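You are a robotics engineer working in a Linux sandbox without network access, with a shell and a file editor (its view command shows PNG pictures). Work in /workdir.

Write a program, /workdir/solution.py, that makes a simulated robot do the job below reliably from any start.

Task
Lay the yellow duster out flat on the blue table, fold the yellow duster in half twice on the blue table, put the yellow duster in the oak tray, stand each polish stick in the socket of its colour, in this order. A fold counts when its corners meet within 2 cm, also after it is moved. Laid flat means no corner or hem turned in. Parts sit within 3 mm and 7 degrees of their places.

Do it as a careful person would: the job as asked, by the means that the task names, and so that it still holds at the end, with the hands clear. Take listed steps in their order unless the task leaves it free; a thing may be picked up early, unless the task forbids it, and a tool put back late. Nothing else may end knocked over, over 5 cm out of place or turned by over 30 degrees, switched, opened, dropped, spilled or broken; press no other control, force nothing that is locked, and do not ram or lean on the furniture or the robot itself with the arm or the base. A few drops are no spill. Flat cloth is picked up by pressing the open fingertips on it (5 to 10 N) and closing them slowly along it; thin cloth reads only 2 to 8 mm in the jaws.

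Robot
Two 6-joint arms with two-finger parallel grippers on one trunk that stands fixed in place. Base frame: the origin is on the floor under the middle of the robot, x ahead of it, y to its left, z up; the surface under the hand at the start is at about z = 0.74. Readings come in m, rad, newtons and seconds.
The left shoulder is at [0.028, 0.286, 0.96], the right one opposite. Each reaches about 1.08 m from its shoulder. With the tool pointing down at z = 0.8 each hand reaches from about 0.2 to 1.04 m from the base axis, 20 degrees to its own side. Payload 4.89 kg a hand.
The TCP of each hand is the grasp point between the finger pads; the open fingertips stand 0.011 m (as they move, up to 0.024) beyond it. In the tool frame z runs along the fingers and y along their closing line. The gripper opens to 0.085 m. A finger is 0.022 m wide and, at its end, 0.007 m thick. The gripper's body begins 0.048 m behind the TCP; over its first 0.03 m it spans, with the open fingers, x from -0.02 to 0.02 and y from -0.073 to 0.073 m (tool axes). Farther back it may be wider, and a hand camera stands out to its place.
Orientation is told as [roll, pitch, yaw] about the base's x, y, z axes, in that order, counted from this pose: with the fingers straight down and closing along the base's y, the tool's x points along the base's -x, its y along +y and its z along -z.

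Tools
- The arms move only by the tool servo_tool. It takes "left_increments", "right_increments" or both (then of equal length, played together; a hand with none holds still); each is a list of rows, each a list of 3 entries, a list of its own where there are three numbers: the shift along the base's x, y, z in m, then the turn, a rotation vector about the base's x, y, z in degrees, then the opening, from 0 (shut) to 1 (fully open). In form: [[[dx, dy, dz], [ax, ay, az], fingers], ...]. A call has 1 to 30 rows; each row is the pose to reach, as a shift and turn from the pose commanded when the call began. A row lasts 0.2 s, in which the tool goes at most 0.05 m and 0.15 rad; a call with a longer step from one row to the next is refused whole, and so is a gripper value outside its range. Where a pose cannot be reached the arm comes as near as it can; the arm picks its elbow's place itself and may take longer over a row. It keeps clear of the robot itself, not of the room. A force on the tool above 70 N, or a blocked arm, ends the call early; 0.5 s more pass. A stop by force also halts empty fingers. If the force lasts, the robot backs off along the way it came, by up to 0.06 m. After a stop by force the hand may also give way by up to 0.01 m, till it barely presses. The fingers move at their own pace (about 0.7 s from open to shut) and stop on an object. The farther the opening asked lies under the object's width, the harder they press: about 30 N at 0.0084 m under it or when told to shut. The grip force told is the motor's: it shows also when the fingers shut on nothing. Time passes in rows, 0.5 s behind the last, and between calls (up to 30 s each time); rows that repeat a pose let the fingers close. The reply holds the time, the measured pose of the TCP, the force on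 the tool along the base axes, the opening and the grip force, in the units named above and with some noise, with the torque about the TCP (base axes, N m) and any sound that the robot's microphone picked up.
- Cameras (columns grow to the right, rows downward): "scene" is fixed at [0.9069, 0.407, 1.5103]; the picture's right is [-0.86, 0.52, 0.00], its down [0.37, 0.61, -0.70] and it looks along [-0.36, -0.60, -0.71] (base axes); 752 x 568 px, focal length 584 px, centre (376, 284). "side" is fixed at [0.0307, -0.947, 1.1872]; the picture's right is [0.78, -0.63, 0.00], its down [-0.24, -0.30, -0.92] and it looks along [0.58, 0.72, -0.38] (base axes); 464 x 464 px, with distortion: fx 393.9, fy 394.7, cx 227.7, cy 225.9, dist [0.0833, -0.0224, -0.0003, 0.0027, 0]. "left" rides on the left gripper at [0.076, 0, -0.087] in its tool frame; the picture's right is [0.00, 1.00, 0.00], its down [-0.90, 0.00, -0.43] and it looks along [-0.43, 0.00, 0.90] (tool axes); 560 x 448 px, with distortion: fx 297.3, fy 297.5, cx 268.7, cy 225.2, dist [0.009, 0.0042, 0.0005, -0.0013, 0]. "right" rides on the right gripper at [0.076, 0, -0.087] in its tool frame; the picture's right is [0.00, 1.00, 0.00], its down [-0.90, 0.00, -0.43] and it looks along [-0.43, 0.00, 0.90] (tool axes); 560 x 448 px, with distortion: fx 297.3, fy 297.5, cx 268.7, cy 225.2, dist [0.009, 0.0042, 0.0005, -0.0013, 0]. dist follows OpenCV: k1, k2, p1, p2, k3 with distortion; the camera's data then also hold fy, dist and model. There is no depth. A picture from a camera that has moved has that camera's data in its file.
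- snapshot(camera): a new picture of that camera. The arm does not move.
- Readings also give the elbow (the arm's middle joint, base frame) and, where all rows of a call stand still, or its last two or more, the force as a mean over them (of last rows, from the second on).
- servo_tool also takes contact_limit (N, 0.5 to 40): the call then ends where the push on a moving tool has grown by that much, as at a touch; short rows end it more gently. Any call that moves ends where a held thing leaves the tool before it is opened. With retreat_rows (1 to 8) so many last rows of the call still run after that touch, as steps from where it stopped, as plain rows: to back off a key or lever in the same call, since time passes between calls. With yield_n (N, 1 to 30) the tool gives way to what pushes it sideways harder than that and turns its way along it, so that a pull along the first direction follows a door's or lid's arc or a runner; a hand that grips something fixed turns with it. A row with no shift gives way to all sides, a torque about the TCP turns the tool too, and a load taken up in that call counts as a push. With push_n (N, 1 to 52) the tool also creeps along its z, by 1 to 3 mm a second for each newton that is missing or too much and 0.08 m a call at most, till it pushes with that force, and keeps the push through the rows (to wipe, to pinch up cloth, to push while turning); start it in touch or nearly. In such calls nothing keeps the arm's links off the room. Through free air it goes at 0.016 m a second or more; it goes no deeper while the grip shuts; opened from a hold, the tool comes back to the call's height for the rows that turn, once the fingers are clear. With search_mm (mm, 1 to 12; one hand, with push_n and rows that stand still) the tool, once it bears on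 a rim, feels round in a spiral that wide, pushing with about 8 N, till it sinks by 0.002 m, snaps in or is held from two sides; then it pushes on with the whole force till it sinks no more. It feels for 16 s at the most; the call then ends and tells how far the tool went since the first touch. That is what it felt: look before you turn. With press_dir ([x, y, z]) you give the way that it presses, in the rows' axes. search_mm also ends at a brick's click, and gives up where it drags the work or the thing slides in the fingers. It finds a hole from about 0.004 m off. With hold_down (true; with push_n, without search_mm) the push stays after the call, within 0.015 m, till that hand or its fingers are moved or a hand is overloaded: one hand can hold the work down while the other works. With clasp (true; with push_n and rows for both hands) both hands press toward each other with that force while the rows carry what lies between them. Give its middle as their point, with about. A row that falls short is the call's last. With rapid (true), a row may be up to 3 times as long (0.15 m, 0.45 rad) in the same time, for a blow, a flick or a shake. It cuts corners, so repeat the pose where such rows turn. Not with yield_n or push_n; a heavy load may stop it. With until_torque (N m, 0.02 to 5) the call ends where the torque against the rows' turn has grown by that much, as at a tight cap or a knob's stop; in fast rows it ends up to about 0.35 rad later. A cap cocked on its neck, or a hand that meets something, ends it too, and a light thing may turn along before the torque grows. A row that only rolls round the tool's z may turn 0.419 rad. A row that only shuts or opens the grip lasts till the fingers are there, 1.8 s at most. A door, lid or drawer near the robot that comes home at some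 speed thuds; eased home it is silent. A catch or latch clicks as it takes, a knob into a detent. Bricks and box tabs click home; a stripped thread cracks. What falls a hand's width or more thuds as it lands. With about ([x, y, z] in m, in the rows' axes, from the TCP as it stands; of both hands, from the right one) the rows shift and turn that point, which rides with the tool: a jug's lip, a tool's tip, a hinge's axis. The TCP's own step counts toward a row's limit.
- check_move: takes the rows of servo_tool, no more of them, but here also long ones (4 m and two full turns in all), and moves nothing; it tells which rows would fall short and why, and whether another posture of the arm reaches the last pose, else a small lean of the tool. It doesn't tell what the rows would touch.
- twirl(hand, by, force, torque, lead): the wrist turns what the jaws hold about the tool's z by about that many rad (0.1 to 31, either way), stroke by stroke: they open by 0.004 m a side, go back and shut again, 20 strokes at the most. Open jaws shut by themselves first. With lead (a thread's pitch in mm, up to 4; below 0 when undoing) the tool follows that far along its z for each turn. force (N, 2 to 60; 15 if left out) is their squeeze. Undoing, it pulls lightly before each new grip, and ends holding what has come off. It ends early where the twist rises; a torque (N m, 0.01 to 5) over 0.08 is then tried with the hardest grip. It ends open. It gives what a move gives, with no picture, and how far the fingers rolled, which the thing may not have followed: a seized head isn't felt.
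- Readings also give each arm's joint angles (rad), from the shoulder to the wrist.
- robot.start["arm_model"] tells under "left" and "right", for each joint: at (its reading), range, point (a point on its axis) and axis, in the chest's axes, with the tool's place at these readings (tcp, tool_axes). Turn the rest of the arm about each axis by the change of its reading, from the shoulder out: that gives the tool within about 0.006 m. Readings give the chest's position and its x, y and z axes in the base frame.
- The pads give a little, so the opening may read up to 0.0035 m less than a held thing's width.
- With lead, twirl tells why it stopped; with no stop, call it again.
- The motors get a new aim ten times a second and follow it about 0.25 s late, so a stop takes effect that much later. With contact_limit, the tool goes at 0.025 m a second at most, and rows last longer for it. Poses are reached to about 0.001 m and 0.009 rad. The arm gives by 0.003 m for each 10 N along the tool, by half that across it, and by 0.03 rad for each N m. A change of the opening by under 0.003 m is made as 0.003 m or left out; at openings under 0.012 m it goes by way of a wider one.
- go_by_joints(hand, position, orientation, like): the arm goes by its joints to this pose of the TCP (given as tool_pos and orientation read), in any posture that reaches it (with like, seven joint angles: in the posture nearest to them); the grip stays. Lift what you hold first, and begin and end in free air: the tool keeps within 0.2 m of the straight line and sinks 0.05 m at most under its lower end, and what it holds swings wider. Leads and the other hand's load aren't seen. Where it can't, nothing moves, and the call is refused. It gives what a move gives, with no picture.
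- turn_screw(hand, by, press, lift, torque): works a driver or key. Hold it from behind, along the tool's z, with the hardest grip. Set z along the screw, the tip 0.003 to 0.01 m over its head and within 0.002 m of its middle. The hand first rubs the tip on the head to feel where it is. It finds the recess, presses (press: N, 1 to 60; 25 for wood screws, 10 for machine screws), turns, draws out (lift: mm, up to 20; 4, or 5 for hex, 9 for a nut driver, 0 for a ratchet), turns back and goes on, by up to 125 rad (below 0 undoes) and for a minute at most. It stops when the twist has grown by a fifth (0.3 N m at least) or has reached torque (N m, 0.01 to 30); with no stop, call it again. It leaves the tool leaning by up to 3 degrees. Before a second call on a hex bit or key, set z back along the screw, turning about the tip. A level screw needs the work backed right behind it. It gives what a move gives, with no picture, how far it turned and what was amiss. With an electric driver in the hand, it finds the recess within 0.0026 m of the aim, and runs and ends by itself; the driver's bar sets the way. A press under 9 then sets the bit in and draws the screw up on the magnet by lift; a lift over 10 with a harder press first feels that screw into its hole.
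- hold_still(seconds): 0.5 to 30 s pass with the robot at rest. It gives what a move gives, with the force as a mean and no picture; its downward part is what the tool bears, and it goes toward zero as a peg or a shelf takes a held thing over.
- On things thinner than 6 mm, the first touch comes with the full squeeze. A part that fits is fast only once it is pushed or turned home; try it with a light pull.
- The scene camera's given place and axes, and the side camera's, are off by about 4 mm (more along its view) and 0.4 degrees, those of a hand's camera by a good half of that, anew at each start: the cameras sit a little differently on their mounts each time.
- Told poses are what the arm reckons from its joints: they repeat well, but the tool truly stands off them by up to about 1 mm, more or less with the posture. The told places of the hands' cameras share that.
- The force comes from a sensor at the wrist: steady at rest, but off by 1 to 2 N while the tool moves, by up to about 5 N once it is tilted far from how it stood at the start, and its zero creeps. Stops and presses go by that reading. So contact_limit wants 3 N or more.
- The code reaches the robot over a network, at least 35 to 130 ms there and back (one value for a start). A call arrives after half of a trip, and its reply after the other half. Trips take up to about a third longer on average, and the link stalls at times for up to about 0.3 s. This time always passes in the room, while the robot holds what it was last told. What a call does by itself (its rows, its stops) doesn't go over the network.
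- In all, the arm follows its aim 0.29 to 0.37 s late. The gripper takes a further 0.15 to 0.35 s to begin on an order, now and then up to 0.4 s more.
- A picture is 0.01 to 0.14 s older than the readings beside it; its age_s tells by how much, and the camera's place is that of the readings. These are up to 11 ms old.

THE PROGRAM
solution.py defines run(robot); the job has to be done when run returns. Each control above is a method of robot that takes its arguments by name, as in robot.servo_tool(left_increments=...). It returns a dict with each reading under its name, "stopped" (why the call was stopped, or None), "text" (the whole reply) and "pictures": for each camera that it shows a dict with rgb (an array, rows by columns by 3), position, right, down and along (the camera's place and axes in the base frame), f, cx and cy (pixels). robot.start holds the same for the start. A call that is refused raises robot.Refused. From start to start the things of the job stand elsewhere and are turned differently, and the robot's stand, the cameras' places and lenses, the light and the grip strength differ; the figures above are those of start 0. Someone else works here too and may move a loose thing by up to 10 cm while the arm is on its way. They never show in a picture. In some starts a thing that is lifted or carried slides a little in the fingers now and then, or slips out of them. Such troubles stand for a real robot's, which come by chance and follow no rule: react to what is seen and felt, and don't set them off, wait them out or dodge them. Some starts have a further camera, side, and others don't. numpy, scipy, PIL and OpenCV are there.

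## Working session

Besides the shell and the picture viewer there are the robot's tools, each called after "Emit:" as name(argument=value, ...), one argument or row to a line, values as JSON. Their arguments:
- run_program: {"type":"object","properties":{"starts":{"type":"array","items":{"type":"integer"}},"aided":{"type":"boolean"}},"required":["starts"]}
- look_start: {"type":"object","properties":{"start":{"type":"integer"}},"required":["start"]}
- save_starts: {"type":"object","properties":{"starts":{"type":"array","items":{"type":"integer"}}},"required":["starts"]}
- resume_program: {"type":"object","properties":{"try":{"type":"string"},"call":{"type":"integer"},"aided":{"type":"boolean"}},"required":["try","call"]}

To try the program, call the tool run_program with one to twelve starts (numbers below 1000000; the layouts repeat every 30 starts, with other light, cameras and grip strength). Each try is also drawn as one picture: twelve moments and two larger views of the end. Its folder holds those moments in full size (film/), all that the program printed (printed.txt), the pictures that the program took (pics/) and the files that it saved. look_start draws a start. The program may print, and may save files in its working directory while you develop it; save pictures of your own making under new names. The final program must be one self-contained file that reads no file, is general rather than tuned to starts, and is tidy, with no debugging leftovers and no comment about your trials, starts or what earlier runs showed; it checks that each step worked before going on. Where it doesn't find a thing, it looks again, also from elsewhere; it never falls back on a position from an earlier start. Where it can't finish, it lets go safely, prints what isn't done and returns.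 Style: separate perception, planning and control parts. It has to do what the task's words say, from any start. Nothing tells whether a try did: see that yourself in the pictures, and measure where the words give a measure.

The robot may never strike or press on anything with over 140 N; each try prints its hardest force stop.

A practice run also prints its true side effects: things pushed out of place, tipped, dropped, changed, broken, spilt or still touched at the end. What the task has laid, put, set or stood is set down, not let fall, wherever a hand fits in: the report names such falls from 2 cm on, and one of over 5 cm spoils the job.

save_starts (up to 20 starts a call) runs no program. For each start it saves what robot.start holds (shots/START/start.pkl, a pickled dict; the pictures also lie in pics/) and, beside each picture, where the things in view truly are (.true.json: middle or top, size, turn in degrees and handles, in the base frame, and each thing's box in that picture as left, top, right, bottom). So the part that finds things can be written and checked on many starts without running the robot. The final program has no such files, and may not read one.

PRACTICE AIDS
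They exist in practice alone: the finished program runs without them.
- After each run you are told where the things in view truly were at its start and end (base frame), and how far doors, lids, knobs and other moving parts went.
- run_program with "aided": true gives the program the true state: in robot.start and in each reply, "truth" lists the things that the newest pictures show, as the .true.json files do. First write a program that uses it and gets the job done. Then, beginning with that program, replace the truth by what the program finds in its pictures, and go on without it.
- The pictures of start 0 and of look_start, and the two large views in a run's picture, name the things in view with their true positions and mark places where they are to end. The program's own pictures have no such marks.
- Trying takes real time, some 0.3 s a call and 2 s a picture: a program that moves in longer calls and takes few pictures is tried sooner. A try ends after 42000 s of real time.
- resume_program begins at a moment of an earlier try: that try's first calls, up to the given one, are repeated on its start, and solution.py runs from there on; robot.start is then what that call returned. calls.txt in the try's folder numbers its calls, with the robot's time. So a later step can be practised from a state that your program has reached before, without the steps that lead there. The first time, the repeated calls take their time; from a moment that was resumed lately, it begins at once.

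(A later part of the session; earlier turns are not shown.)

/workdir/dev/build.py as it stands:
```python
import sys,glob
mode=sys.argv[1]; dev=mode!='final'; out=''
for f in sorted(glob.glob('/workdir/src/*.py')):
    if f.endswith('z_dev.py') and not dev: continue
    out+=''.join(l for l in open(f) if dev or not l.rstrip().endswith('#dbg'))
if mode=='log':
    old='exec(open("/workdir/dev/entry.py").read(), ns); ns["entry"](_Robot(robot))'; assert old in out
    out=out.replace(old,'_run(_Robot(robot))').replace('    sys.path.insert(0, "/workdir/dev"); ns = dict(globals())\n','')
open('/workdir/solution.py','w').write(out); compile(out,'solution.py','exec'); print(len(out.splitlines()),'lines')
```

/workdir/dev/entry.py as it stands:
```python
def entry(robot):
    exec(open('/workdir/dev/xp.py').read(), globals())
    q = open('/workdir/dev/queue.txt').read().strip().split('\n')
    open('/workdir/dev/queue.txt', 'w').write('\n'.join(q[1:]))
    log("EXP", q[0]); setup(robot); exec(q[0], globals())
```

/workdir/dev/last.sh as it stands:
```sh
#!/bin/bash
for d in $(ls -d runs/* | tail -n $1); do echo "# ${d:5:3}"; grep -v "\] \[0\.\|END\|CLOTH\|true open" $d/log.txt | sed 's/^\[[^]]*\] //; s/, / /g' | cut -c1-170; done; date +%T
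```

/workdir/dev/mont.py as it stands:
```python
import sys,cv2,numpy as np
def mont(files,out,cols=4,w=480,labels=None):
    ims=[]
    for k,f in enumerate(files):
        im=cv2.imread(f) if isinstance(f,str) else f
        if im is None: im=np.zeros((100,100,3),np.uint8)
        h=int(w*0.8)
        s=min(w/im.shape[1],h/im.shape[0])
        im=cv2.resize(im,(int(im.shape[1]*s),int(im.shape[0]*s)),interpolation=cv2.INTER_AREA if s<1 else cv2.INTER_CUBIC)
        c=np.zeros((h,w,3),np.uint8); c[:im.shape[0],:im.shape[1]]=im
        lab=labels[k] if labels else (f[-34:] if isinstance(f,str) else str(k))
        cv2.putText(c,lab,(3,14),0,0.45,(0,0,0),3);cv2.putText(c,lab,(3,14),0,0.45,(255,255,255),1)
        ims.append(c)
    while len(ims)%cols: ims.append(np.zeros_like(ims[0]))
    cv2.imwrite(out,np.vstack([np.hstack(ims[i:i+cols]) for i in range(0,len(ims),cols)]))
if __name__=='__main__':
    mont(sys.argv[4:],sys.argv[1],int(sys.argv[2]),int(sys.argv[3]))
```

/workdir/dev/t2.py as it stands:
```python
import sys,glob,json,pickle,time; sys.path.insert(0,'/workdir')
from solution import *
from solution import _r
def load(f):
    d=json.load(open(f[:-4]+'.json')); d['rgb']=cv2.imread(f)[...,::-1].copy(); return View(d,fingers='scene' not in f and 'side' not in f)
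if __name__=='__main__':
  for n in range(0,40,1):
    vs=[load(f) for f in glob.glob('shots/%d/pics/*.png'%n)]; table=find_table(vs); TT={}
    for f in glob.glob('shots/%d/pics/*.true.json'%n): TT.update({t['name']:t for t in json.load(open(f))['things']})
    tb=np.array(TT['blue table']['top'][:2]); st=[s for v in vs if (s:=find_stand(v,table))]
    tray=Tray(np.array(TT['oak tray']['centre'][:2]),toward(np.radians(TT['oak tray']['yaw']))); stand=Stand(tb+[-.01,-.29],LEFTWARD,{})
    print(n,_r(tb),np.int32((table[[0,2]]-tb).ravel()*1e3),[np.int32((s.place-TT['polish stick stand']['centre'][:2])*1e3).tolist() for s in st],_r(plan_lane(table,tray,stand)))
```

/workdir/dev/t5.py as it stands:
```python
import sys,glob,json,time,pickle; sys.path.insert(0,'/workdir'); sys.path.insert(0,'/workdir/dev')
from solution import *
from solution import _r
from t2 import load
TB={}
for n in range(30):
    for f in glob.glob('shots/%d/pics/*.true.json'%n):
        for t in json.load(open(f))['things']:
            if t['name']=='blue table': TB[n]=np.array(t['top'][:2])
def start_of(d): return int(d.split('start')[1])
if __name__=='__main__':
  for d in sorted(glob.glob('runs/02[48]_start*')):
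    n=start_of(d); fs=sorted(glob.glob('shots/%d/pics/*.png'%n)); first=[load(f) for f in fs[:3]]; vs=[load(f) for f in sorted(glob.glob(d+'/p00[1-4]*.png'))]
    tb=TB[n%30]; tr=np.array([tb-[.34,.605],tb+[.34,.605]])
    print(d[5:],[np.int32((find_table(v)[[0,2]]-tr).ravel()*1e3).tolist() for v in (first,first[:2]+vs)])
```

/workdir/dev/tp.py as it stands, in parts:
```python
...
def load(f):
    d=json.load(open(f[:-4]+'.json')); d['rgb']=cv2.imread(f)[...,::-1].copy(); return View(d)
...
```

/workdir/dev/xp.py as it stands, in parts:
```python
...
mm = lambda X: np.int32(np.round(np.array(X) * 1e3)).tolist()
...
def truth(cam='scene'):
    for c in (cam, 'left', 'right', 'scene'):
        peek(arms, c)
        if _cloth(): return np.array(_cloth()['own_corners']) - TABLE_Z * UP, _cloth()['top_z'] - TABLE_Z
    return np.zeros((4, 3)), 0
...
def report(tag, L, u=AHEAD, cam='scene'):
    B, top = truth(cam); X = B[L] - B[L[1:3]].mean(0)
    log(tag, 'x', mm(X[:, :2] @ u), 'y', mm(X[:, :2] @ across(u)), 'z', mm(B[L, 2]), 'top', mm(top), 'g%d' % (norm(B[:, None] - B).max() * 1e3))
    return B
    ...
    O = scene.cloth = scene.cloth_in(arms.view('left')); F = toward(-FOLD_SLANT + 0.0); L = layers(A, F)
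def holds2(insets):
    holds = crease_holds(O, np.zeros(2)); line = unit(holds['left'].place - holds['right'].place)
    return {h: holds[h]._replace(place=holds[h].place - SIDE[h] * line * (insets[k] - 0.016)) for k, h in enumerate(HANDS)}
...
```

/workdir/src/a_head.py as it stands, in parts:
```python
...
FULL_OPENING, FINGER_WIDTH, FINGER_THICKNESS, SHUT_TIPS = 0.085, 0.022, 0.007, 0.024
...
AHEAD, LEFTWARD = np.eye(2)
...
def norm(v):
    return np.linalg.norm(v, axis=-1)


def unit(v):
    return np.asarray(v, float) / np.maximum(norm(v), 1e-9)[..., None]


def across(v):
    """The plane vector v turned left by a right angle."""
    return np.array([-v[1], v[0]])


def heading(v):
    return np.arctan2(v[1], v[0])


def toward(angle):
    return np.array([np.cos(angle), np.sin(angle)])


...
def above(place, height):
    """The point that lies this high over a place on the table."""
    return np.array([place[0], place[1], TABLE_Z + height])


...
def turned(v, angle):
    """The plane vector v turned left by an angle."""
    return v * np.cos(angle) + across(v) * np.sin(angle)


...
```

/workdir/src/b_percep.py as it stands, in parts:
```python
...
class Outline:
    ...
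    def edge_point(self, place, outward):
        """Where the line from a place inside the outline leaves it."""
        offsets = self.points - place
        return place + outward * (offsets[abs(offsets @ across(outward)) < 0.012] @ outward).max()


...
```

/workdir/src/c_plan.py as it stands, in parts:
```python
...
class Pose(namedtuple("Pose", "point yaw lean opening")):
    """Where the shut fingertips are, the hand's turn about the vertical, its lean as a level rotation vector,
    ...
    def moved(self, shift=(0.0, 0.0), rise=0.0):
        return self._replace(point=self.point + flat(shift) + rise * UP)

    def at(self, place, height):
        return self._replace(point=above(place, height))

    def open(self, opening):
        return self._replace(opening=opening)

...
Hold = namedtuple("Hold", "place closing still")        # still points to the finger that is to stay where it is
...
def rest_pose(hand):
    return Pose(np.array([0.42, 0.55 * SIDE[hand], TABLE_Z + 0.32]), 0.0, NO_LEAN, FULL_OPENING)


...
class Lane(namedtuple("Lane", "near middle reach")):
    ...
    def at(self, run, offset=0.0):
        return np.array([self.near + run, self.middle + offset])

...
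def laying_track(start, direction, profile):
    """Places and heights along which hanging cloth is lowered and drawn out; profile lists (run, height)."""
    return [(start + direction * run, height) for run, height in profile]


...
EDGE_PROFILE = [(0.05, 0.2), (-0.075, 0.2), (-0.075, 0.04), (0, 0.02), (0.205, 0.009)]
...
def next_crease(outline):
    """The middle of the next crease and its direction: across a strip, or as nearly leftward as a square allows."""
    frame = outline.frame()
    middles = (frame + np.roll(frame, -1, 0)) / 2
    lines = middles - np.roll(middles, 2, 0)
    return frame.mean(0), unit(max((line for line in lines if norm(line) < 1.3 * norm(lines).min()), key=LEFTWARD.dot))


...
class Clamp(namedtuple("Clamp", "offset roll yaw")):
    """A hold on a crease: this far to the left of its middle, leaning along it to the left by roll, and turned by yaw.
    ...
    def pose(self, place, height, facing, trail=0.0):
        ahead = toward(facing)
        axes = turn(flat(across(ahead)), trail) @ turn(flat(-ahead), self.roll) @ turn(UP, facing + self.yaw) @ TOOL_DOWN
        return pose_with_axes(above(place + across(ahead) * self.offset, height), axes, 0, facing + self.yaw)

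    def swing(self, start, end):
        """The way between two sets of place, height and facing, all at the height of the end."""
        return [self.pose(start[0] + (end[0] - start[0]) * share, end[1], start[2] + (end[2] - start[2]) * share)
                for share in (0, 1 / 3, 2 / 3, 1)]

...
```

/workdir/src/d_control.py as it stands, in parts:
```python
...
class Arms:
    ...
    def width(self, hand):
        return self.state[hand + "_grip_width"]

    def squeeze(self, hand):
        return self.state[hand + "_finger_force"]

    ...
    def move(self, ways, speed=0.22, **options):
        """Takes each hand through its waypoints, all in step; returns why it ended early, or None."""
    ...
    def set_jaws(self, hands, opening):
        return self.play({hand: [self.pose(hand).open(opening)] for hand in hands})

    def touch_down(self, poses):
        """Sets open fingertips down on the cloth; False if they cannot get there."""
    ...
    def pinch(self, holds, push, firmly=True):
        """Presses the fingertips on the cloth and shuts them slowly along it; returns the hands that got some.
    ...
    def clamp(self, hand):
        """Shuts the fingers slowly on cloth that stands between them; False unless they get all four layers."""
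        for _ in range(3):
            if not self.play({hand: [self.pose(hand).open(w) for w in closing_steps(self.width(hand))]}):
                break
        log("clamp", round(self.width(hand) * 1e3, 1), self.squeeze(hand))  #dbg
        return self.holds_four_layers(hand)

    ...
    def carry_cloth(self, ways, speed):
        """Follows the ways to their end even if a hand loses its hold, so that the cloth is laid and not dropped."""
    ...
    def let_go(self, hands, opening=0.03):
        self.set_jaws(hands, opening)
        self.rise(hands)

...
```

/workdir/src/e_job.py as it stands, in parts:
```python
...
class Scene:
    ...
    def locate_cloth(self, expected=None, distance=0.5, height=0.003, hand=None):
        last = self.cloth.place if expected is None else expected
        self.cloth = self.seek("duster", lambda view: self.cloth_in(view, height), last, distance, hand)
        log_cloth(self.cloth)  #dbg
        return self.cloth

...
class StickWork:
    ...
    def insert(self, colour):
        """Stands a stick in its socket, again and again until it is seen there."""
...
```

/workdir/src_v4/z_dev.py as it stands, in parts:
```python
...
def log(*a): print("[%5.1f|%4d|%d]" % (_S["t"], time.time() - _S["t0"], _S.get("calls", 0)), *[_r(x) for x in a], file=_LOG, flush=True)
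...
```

```bash
cd /workdir && ls runs | tail -3 && cat dev/t12.py dev/t18.py
```

```text
059_start144
059_start146
059_start149
# per fold: hold offsets from the true middle line (+ = toward the half that ends on top), insets, widths, outcome
import sys,re; sys.path.insert(0,'/workdir/dev')
from t5 import *
o=lambda X:np.int32(np.round(np.array(X)*1e3)).tolist()
def folds(d):
    L=open(d+'/log.txt').read()
    def oc(n): return np.array([t for t in json.load(open(glob.glob(d+'/p%03d*.json'%n)[0]))['truth'] if t['name']=='yellow duster'][0]['own_corners'])[:,:2]
    for sec in L.split('FLAT')[1:]:
        sec=re.split('AGAIN|TRAY',sec)[0]; ev=[]; pic=None
        for l in sec.splitlines():
            if m:=re.search(r'CLOTH pic(\d+)',l):
                pic=int(m[1])
                if ev and ev[-1]['after'] is None: ev[-1]['after']=pic
            elif m:=re.search(r'\] LIFT (.*)',l): ev.append(dict(before=pic,after=None,holds=eval(m[1]),w=''))
            elif (m:=re.search(r'\] pinch (.*)',l)) and ev and ev[-1]['after'] is None: ev[-1]['w']='/'.join('%.1f'%(x[1] if x[1]>.1 else x[1]*1e3) for x in eval(m[1]))
        for e in ev:
            if not e['holds'] or e['after'] is None: continue
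            A,B=oc(e['before']),oc(e['after']); D=np.sort(norm(A[:,None]-A)[np.triu_indices(4,1)])
            yield e,A,B,(1 if D[0]>.2 else 2)
if __name__=='__main__':
  rows={1:[],2:[]}
  for d in [x for r in sys.argv[1:] for x in sorted(glob.glob('runs/%s_start*'%r))]:
    for e,A,B,k in folds(d):
        H={h:np.array(v[0]) for h,v in e['holds'].items()}; h0=next(iter(H)); f=toward(e['holds'][h0][1]+SIDE[h0]*np.pi/2); c=A.mean(0)
        order=np.argsort(A@f); near,far=order[:2],order[2:]
        if k==1:
            near,far=[x[np.argsort(-A[x]@across(f))] for x in (near,far)]; mids=(A[near]+A[far])/2; n=across(unit(mids[0]-mids[1]))
            off=[(p-mids[0])@n for p in H.values()]; u=across(unit(B[near[1]]-B[near[0]]))
            res=[o([(B[far[i]]-B[near[i]])@u,(B[far[i]]-B[near[i]])@across(u)]) for i in (0,1)]
        else:
            a,b=A[near].mean(0),A[far].mean(0); n=unit(a-b); off=[(p-c)@n for p in H.values()]; res=[o(B[i]-B.mean(0)) for i in order]
        rows[k].append((np.mean(off),'%s off %s w %s -> %s'%(d[5:].replace('_start',':'),o(off),e['w'],res)))
  for k in rows: print('fold',k); print('\n'.join(r for _,r in sorted(rows[k])))
# fold 2: corner offsets by layer (top..bottom), along the laying direction (+ = lags toward the crease) and across
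import sys; sys.path.insert(0,'/workdir/dev')
from t12 import *
rows=[]
for d in [x for r in sys.argv[1:] for x in sorted(glob.glob('runs/%s_start*'%r))]:
    top=None
    for e,A,B,k in folds(d):
        H={h:np.array(v[0]) for h,v in e['holds'].items()}; h0=next(iter(H)); f=toward(e['holds'][h0][1]+SIDE[h0]*np.pi/2)
        order=np.argsort(A@f); near,far=order[:2],order[2:]
        if k==1: top=set(near); continue
        if top is None or len(H)<2: continue
        try: L=[[i for i in near if i in top][0],[i for i in near if i not in top][0],[i for i in far if i not in top][0],[i for i in far if i in top][0]]
        except IndexError: continue
        g=norm(B[:,None]-B).max(); X=B[L]-B[L[1:3]].mean(0)
        pre=[(A[L[0]]-A[L[1]])@f,(A[L[3]]-A[L[2]])@-f]
        rows.append('%s w %s pre %s  x %s y %s g%d'%(d[5:].replace('_start',':'),e['w'],o(pre),o(X[:,0]),o(X[:,1]),g*1e3))
print('\n'.join(rows))
```

```bash
cd /workdir
cat > dev/t22.py <<'EOF'
# offsets by layer. fold 1: top minus bottom corner (toward the crease, leftward) at left/right end. fold 2, tray: layers top..bottom
import sys,re; sys.path.insert(0,'/workdir/dev')
from t5 import *
o=lambda X:' '.join('%3d'%v for v in np.round(np.ravel(X)*1e3))
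def rounds(d):
    def oc(n): return np.array([t for t in json.load(open(glob.glob(d+'/p%03d*.json'%n)[0]))['truth'] if t['name']=='yellow duster'][0]['own_corners'])
    for sec in open(d+'/log.txt').read().split('FLAT')[1:]:
        sec=re.split('AGAIN|TRAY',sec)[0]; P={}; want=None
        for l in sec.splitlines():
            if m:=re.search(r'CLOTH pic(\d+)',l):
                last=int(m[1])
                if want: P[want]=last; want=None
            elif '] LIFT' in l: P['flat']=last; want='f1'
            elif '] fold2' in l: P['strip']=last
            elif '] held' in l: want='f2'
            elif '] relaid' in l: want='re'
            elif '] laid' in l: want='tray'
        yield P,{k:oc(n) for k,n in P.items()},sec
def order(T):
    c=T['flat'].mean(0); near=np.argsort(T['flat'][:,0])[:2]; S=T['strip'][:,:2]
    pair=lambda i:[j for j in np.argsort(norm(S-S[i])) if j!=i][0]
    a,b=sorted(near,key=lambda i:S[i]@toward(-.77)); return [a,pair(a),pair(b),b]
if __name__=='__main__':
  for d in [x for r in sys.argv[1:] for x in sorted(glob.glob('runs/%s_start*'%r))]:
    for P,T,sec in rounds(d):
        if 'strip' not in T or 'flat' not in T: continue
        L=order(T); S=T['strip'][:,:2]; f=unit(S[L[2]]-S[L[1]]); n=across(f); s=d.split('start')[1]+' f1 '+o([[(S[L[i]]-S[L[j]])@v for v in (n,-f)] for i,j in ((0,1),(3,2))])
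        for k in ('f2','re','tray'):
            if k in T:
                B=T[k]; c=np.array([t for t in json.load(open(glob.glob(d+'/p%03d*.json'%P[k])[0]))['truth'] if t['name']=='yellow duster'][0]['centre'][:2])
                u=turned(unit(c-B.mean(0)[:2]),-np.pi/4); X=(B[L]-B[L[1:3]].mean(0))[:,:2]
                s+=' |%s x %s y %s z%2d g%2d'%(k[0],o(X@u),o(X@across(u)),np.ptp(B[:,2])*1e3,norm(B[:,None]-B).max()*1e3)
        print(s)
EOF
python3 dev/t22.py 059
```

```text
121 f1   5  -1  -3  -3 |f x   3   1  -1  -4 y  -9  -4   4  14 z 6 g24
121 f1  -1   1  -4   1 |f x   8  -1   1   1 y -15   2  -2   4 z 3 g20
121 f1  -3   0  -4  -8 |f x  -1   0   0   5 y  -5  -3   3  -6 z 5 g10 |t x   5   0   0   6 y  -2  -2   2  -4 z 5 g 8
123 f1  -1  -1  -2   1 |f x   1   0   0  -4 y  -3  -2   2   7 z 4 g11 |t x   6   0   0   4 y  -5  -1   1  -1 z 5 g 8
125 f1  -3   4 -10  -8 |f x   4   2  -2  13 y  -4  -2   2  -5 z 4 g16 |t x   3   0   0  14 y  -2  -1   1 -12 z 5 g19
129 f1   0   0  -4  -1 |f x   1  -2   2   2 y  -6  -1   1   9 z 4 g15 |t x   4  -2   2   3 y  -3   0   0   1 z 5 g 6
130 f1  -4   1  -3   0 |f x   6  -1   1   0 y  -7  -1   1  10 z12 g21 |t x   7  -1   2   3 y  -8   2  -2   1 z11 g15
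134 f1  -1   0   3   3 |f x   7   2  -2  -4 y -15 -11  11  15 z 1 g31
134 f1  -1   9 -18  15 |f x  15   0   0  34 y -16   3  -3 -23 z 8 g44
134 f1   2 -11  -1  -3 |f x  13   3  -3  21 y   0  -5   5  -9 z16 g26 |t x  13   0   0  20 y   3  -2   2 -16 z14 g27
136 f1  -2  -2  -1  -4 |f x   4   0   0  19 y   2  -3   2  -9 z 4 g21 |t x   5   0   0  12 y  -2  -2   2  -3 z 4 g12
141 f1  -2  -4   2  -6 |f x   1   0   0   9 y  -2  -5   5  -2 z 4 g10 |t x   4  -2   2   7 y   0   0   0  -4 z 6 g11
144 f1  -5   1   4   5 |f x   1   1  -1  -4 y  -3  -2   2  16 z 3 g20 |t x   4   0   0   3 y  -3   0   0   7 z 6 g11
146 f1   1   2  -3   1 |f x   2  -1   1   0 y  -8  -2   2  12 z10 g22
146 f1  -1  -2  -2  -1 |f x   5   0   0   2 y -10  -2   2   9 z 9 g21
146 f1   5   3  -7   6 |f x   9  -2   2   5 y -21   0   0  12 z 5 g33
149 f1  -3  -3   0  -6 |f x   4   2  -2  19 y  -3  -2   2 -11 z 9 g24 |t x  13   1  -1  21 y -11  -3   3 -20 z12 g32
```

```bash
cd /workdir && cat > dev/t23.py <<'EOF'
# per round: strip, tent before/after clamp, result
import sys; sys.path.insert(0,'/workdir/dev')
from t22 import *
from mont import mont
ims=[];lab=[]
def enh(im):
    g=cv2.cvtColor(im,cv2.COLOR_BGR2LAB); g[...,0]=cv2.createCLAHE(3,(3,3)).apply(g[...,0]); return cv2.cvtColor(g,cv2.COLOR_LAB2BGR)
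for spec in sys.argv[1:]:
    r,s,k=spec.split(':'); d='runs/%s_start%s'%(r,s); P,T,sec=list(rounds(d))[int(k)]
    ims.append(enh(cv2.imread(d+'/c%03d.jpg'%P['strip'])[70:410,70:410]))
    for n in (P['strip']+1,P['strip']+2): ims.append(np.uint8(255*(cv2.imread(glob.glob(d+'/p%03d*.png'%n)[0])[130:410,130:410]/255.)**.75))
    ims.append(enh(cv2.imread(d+'/c%03d.jpg'%P['f2'])[130:350,130:350])); lab+=[spec]*4
mont(ims,'v/a.jpg',4,330,lab)
EOF
python3 dev/t23.py 059:146:1 059:144:0 059:149:0 059:136:0
```

```text
(no output)
```

View /workdir/v/a.jpg

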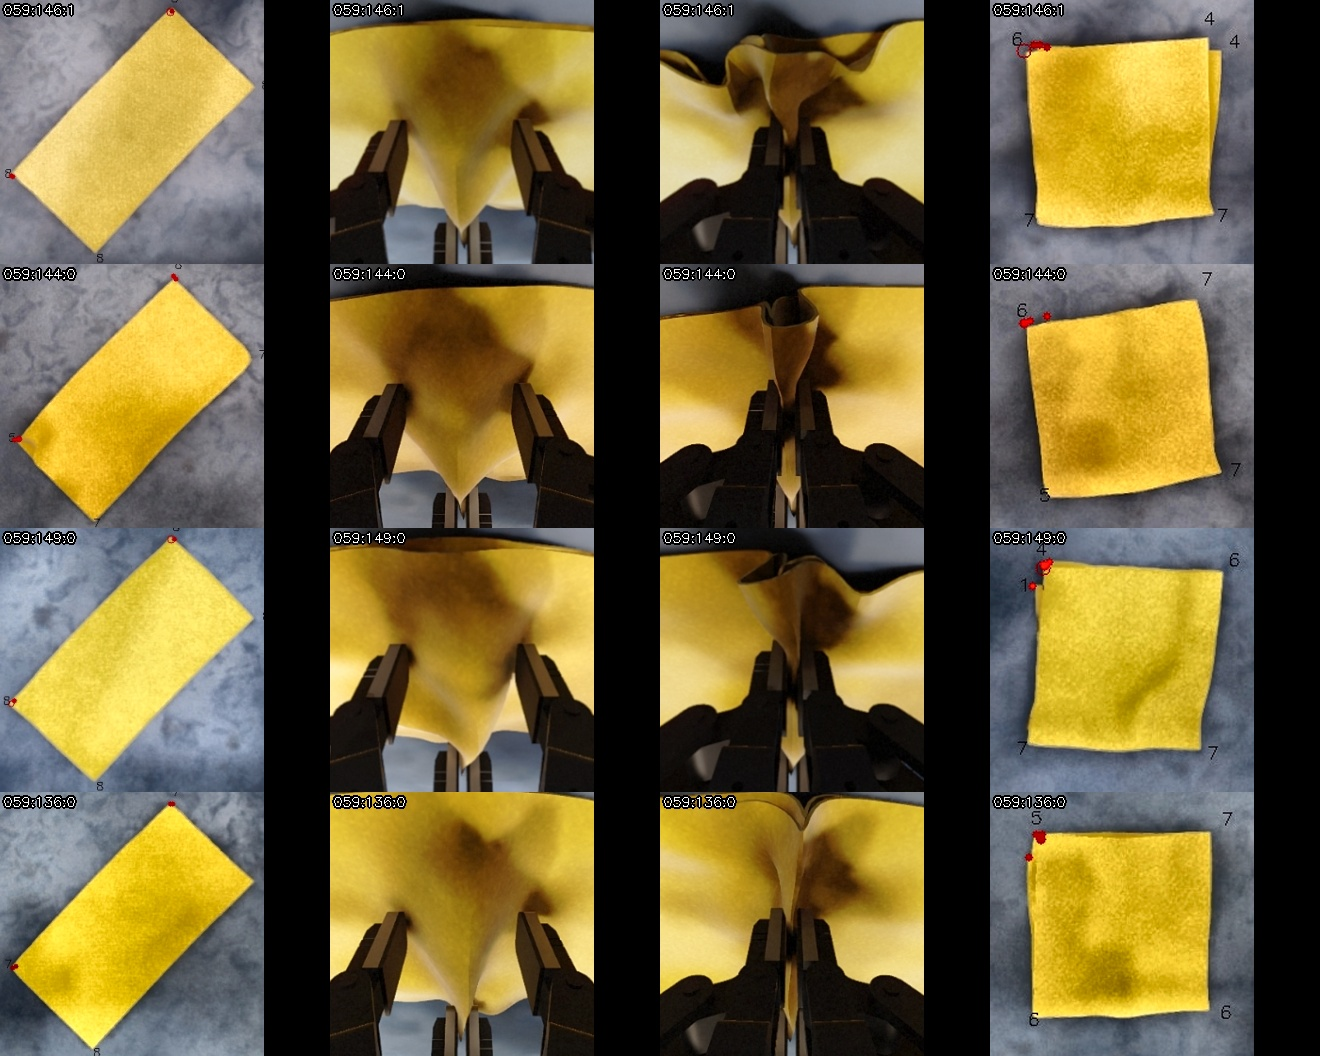

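```bash
cd /workdir && cp dev/xp.py dev/xp_old.py && python3 - <<'EOF'
s=open('/workdir/dev/xp.py').read()
s=s[:s.index('def holds2')]+'''
def low_view(place, d, hand='right', dist=.10):
    return Pose(above(place + d * dist, .075), heading(-d), across(d) * 1.0, FULL_OPENING)
def zipf(insets=(.021, .048, .075), opening=.056, push=10, h=.009, wz=.036, lay=True, view=True, end=.009, run=.205):
    hand = 'left'; middle, line = next_crease(O); facing = heading(-across(line)); edge = O.edge_point(middle, line); c = Clamp(0, 0, -np.pi / 2)
    p = c.pose(edge - line * insets[0], 0, facing).open(opening); arms.touch_down({hand: p})
    v = low_view(edge - line * .15, -line)
    if view: arms.move({'right': [v.moved(rise=.1), v]})
    def shot(tag):
        B, top = truth('right' if view else 'scene'); log(tag, mm((B - A)[L][:, :2] @ F * np.array([1, 1, -1, -1])), 'y', mm((B - A)[L][:, :2] @ across(F)), 'top', mm(top), 'w%.1f sq%d' % (arms.width(hand) * 1e3, arms.squeeze(hand)))
    arms.pinch({hand: Hold(p.point[:2], p.closing, np.zeros(2))}, push); shot('A')
    for inset in insets[1:]:
        q = c.pose(edge - line * inset, h, facing).open(wz)
        arms.move({hand: [arms.pose(hand).at(arms.pose(hand).point, h - .003)]}); arms.set_jaws([hand], .016)
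        arms.move({hand: [arms.pose(hand).at(arms.pose(hand).point, .03), q.at(q.point, .03), q]}, .06)
        if view: shot('over')
        arms.clamp(hand); shot('z%d' % (inset * 1e3))
    if view: arms.move({'right': [v.moved(-line * .1, .15), rest_pose('right')]})
    if lay:
        track = laying_track(cw.lane.at(0, -.1), AHEAD, EDGE_PROFILE[:-1] + [(run, end)])
        arms.carry_cloth({hand: c.swing((arms.pose(hand).point[:2], 0, facing), (*track[0], 0)) + [c.pose(*s, 0) for s in track[1:]]}, .09)
        log('w', arms.width(hand) * 1e3); arms.let_go([hand]); scene.locate_cloth(track[-1][0] - AHEAD * .06, .33, .006, hand); report('free', L, cam=hand)
'''
open('/workdir/dev/xp.py','w').write(s)
EOF
cat > dev/sv.py <<'EOF'
import sys,glob,cv2,numpy as np; sys.path.insert(0,'dev')
from mont import mont
ims=[];lab=[]
for d in sorted(glob.glob('runs/*'))[-int(sys.argv[1]):]:
    for f in sorted(glob.glob(d+"/p*right.png")):
        im=cv2.imread(f)[90:270,150:390][::-1,::-1]; ims.append(np.uint8(255*(im/255.)**.8)); lab.append(f[5:8]+f[-15:-10])
    for f in sorted(glob.glob(d+"/c*.jpg"))[-1:]: ims.append(cv2.imread(f)[135:345,100:380]); lab.append(f[5:8])
mont(ims,'v/a.jpg',int(sys.argv[2]) if len(sys.argv)>2 else 3,400,lab)
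EOF
grep EXP runs/050*/log.txt; python3 dev/build.py dev; echo "TOP={1,2}; strip(); zipf()" > dev/queue.txt
```

```text
[  0.0|   0|0] EXP TOP={1,2}; strip(); tent(trail=0, release='up', end_h=.009)
2000 lines
```

Emit:
resume_program(
  try="036_start26",
  call=142,
  aided=true,
)

```text
start 26: the program ran to its end; ended at 378 s after 28 calls; force stops 0; side effects: none; picture: runs/060_start26/film.png
truly, at the start (base frame, m): yellow duster middle [0.529, 0.141, 0.762], its own corners [[0.578, 0.195, 0.741], [0.581, 0.065, 0.741], [0.497, 0.146, 0.799], [0.495, 0.211, 0.741]], 28% lying open; blue table top [0.748, -0.155, 0.74], turned -90.0 degrees; duster tray top [0.561, -0.339, 0.745], turned -97.0 degrees; red polish stick middle [0.69, -0.042, 0.77], turned -3.0 degrees; white polish stick middle [0.805, 0.134, 0.77], turned 132.0 degrees; green polish stick middle [0.972, -0.088, 0.77], turned 178.0 degrees; blue polish stick middle [0.76, 0.004, 0.77], turned 15.0 degrees; oak tray middle [0.561, -0.339, 0.754], turned -97.0 degrees
truly, at the end (base frame, m): yellow duster middle [0.561, -0.082, 0.744], its own corners [[0.501, -0.155, 0.742], [0.499, -0.147, 0.741], [0.49, -0.154, 0.746], [0.488, -0.152, 0.741]], 27% lying open; blue table top [0.748, -0.155, 0.74], turned -90.0 degrees; duster tray top [0.561, -0.339, 0.745], turned -97.0 degrees; red polish stick middle [0.941, -0.305, 0.77], turned -3.0 degrees; white polish stick middle [0.518, 0.335, 0.77], turned 132.0 degrees; green polish stick middle [0.601, -0.525, 0.77], turned 178.0 degrees; blue polish stick middle [0.859, -0.305, 0.77], turned 15.0 degrees; oak tray middle [0.561, -0.339, 0.754], turned -97.0 degrees; polish stick stand middle [0.738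, -0.445, 0.754], turned -90.0 degrees
```

```bash
cd /workdir && dev/last.sh 1 | head -22; python3 dev/sv.py 1
```

```text
# 060
EXP TOP={1,2}; strip(); zipf()
pinch [['left' 4.1 35.1]]
A [8 7 4 3] y [17 16 22 21] top 22 w4.1 sq35
over [8 7 5 3] y [17 16 21 21] top 23 w36.0 sq0
clamp 4.1 36.1
z48 [9 7 9 7] y [16 16 21 20] top 22 w4.1 sq36
over [9 7 8 7] y [16 16 20 20] top 23 w36.0 sq0
clamp 3.5 35.9
z75 [12 10 15 14] y [15 14 16 15] top 26 w3.5 sq35
w 4.3
free x [-5 -7 7 5] y [-1 2 -2 7] z [6 1 2 1] top 21 g13
23:14:47
```

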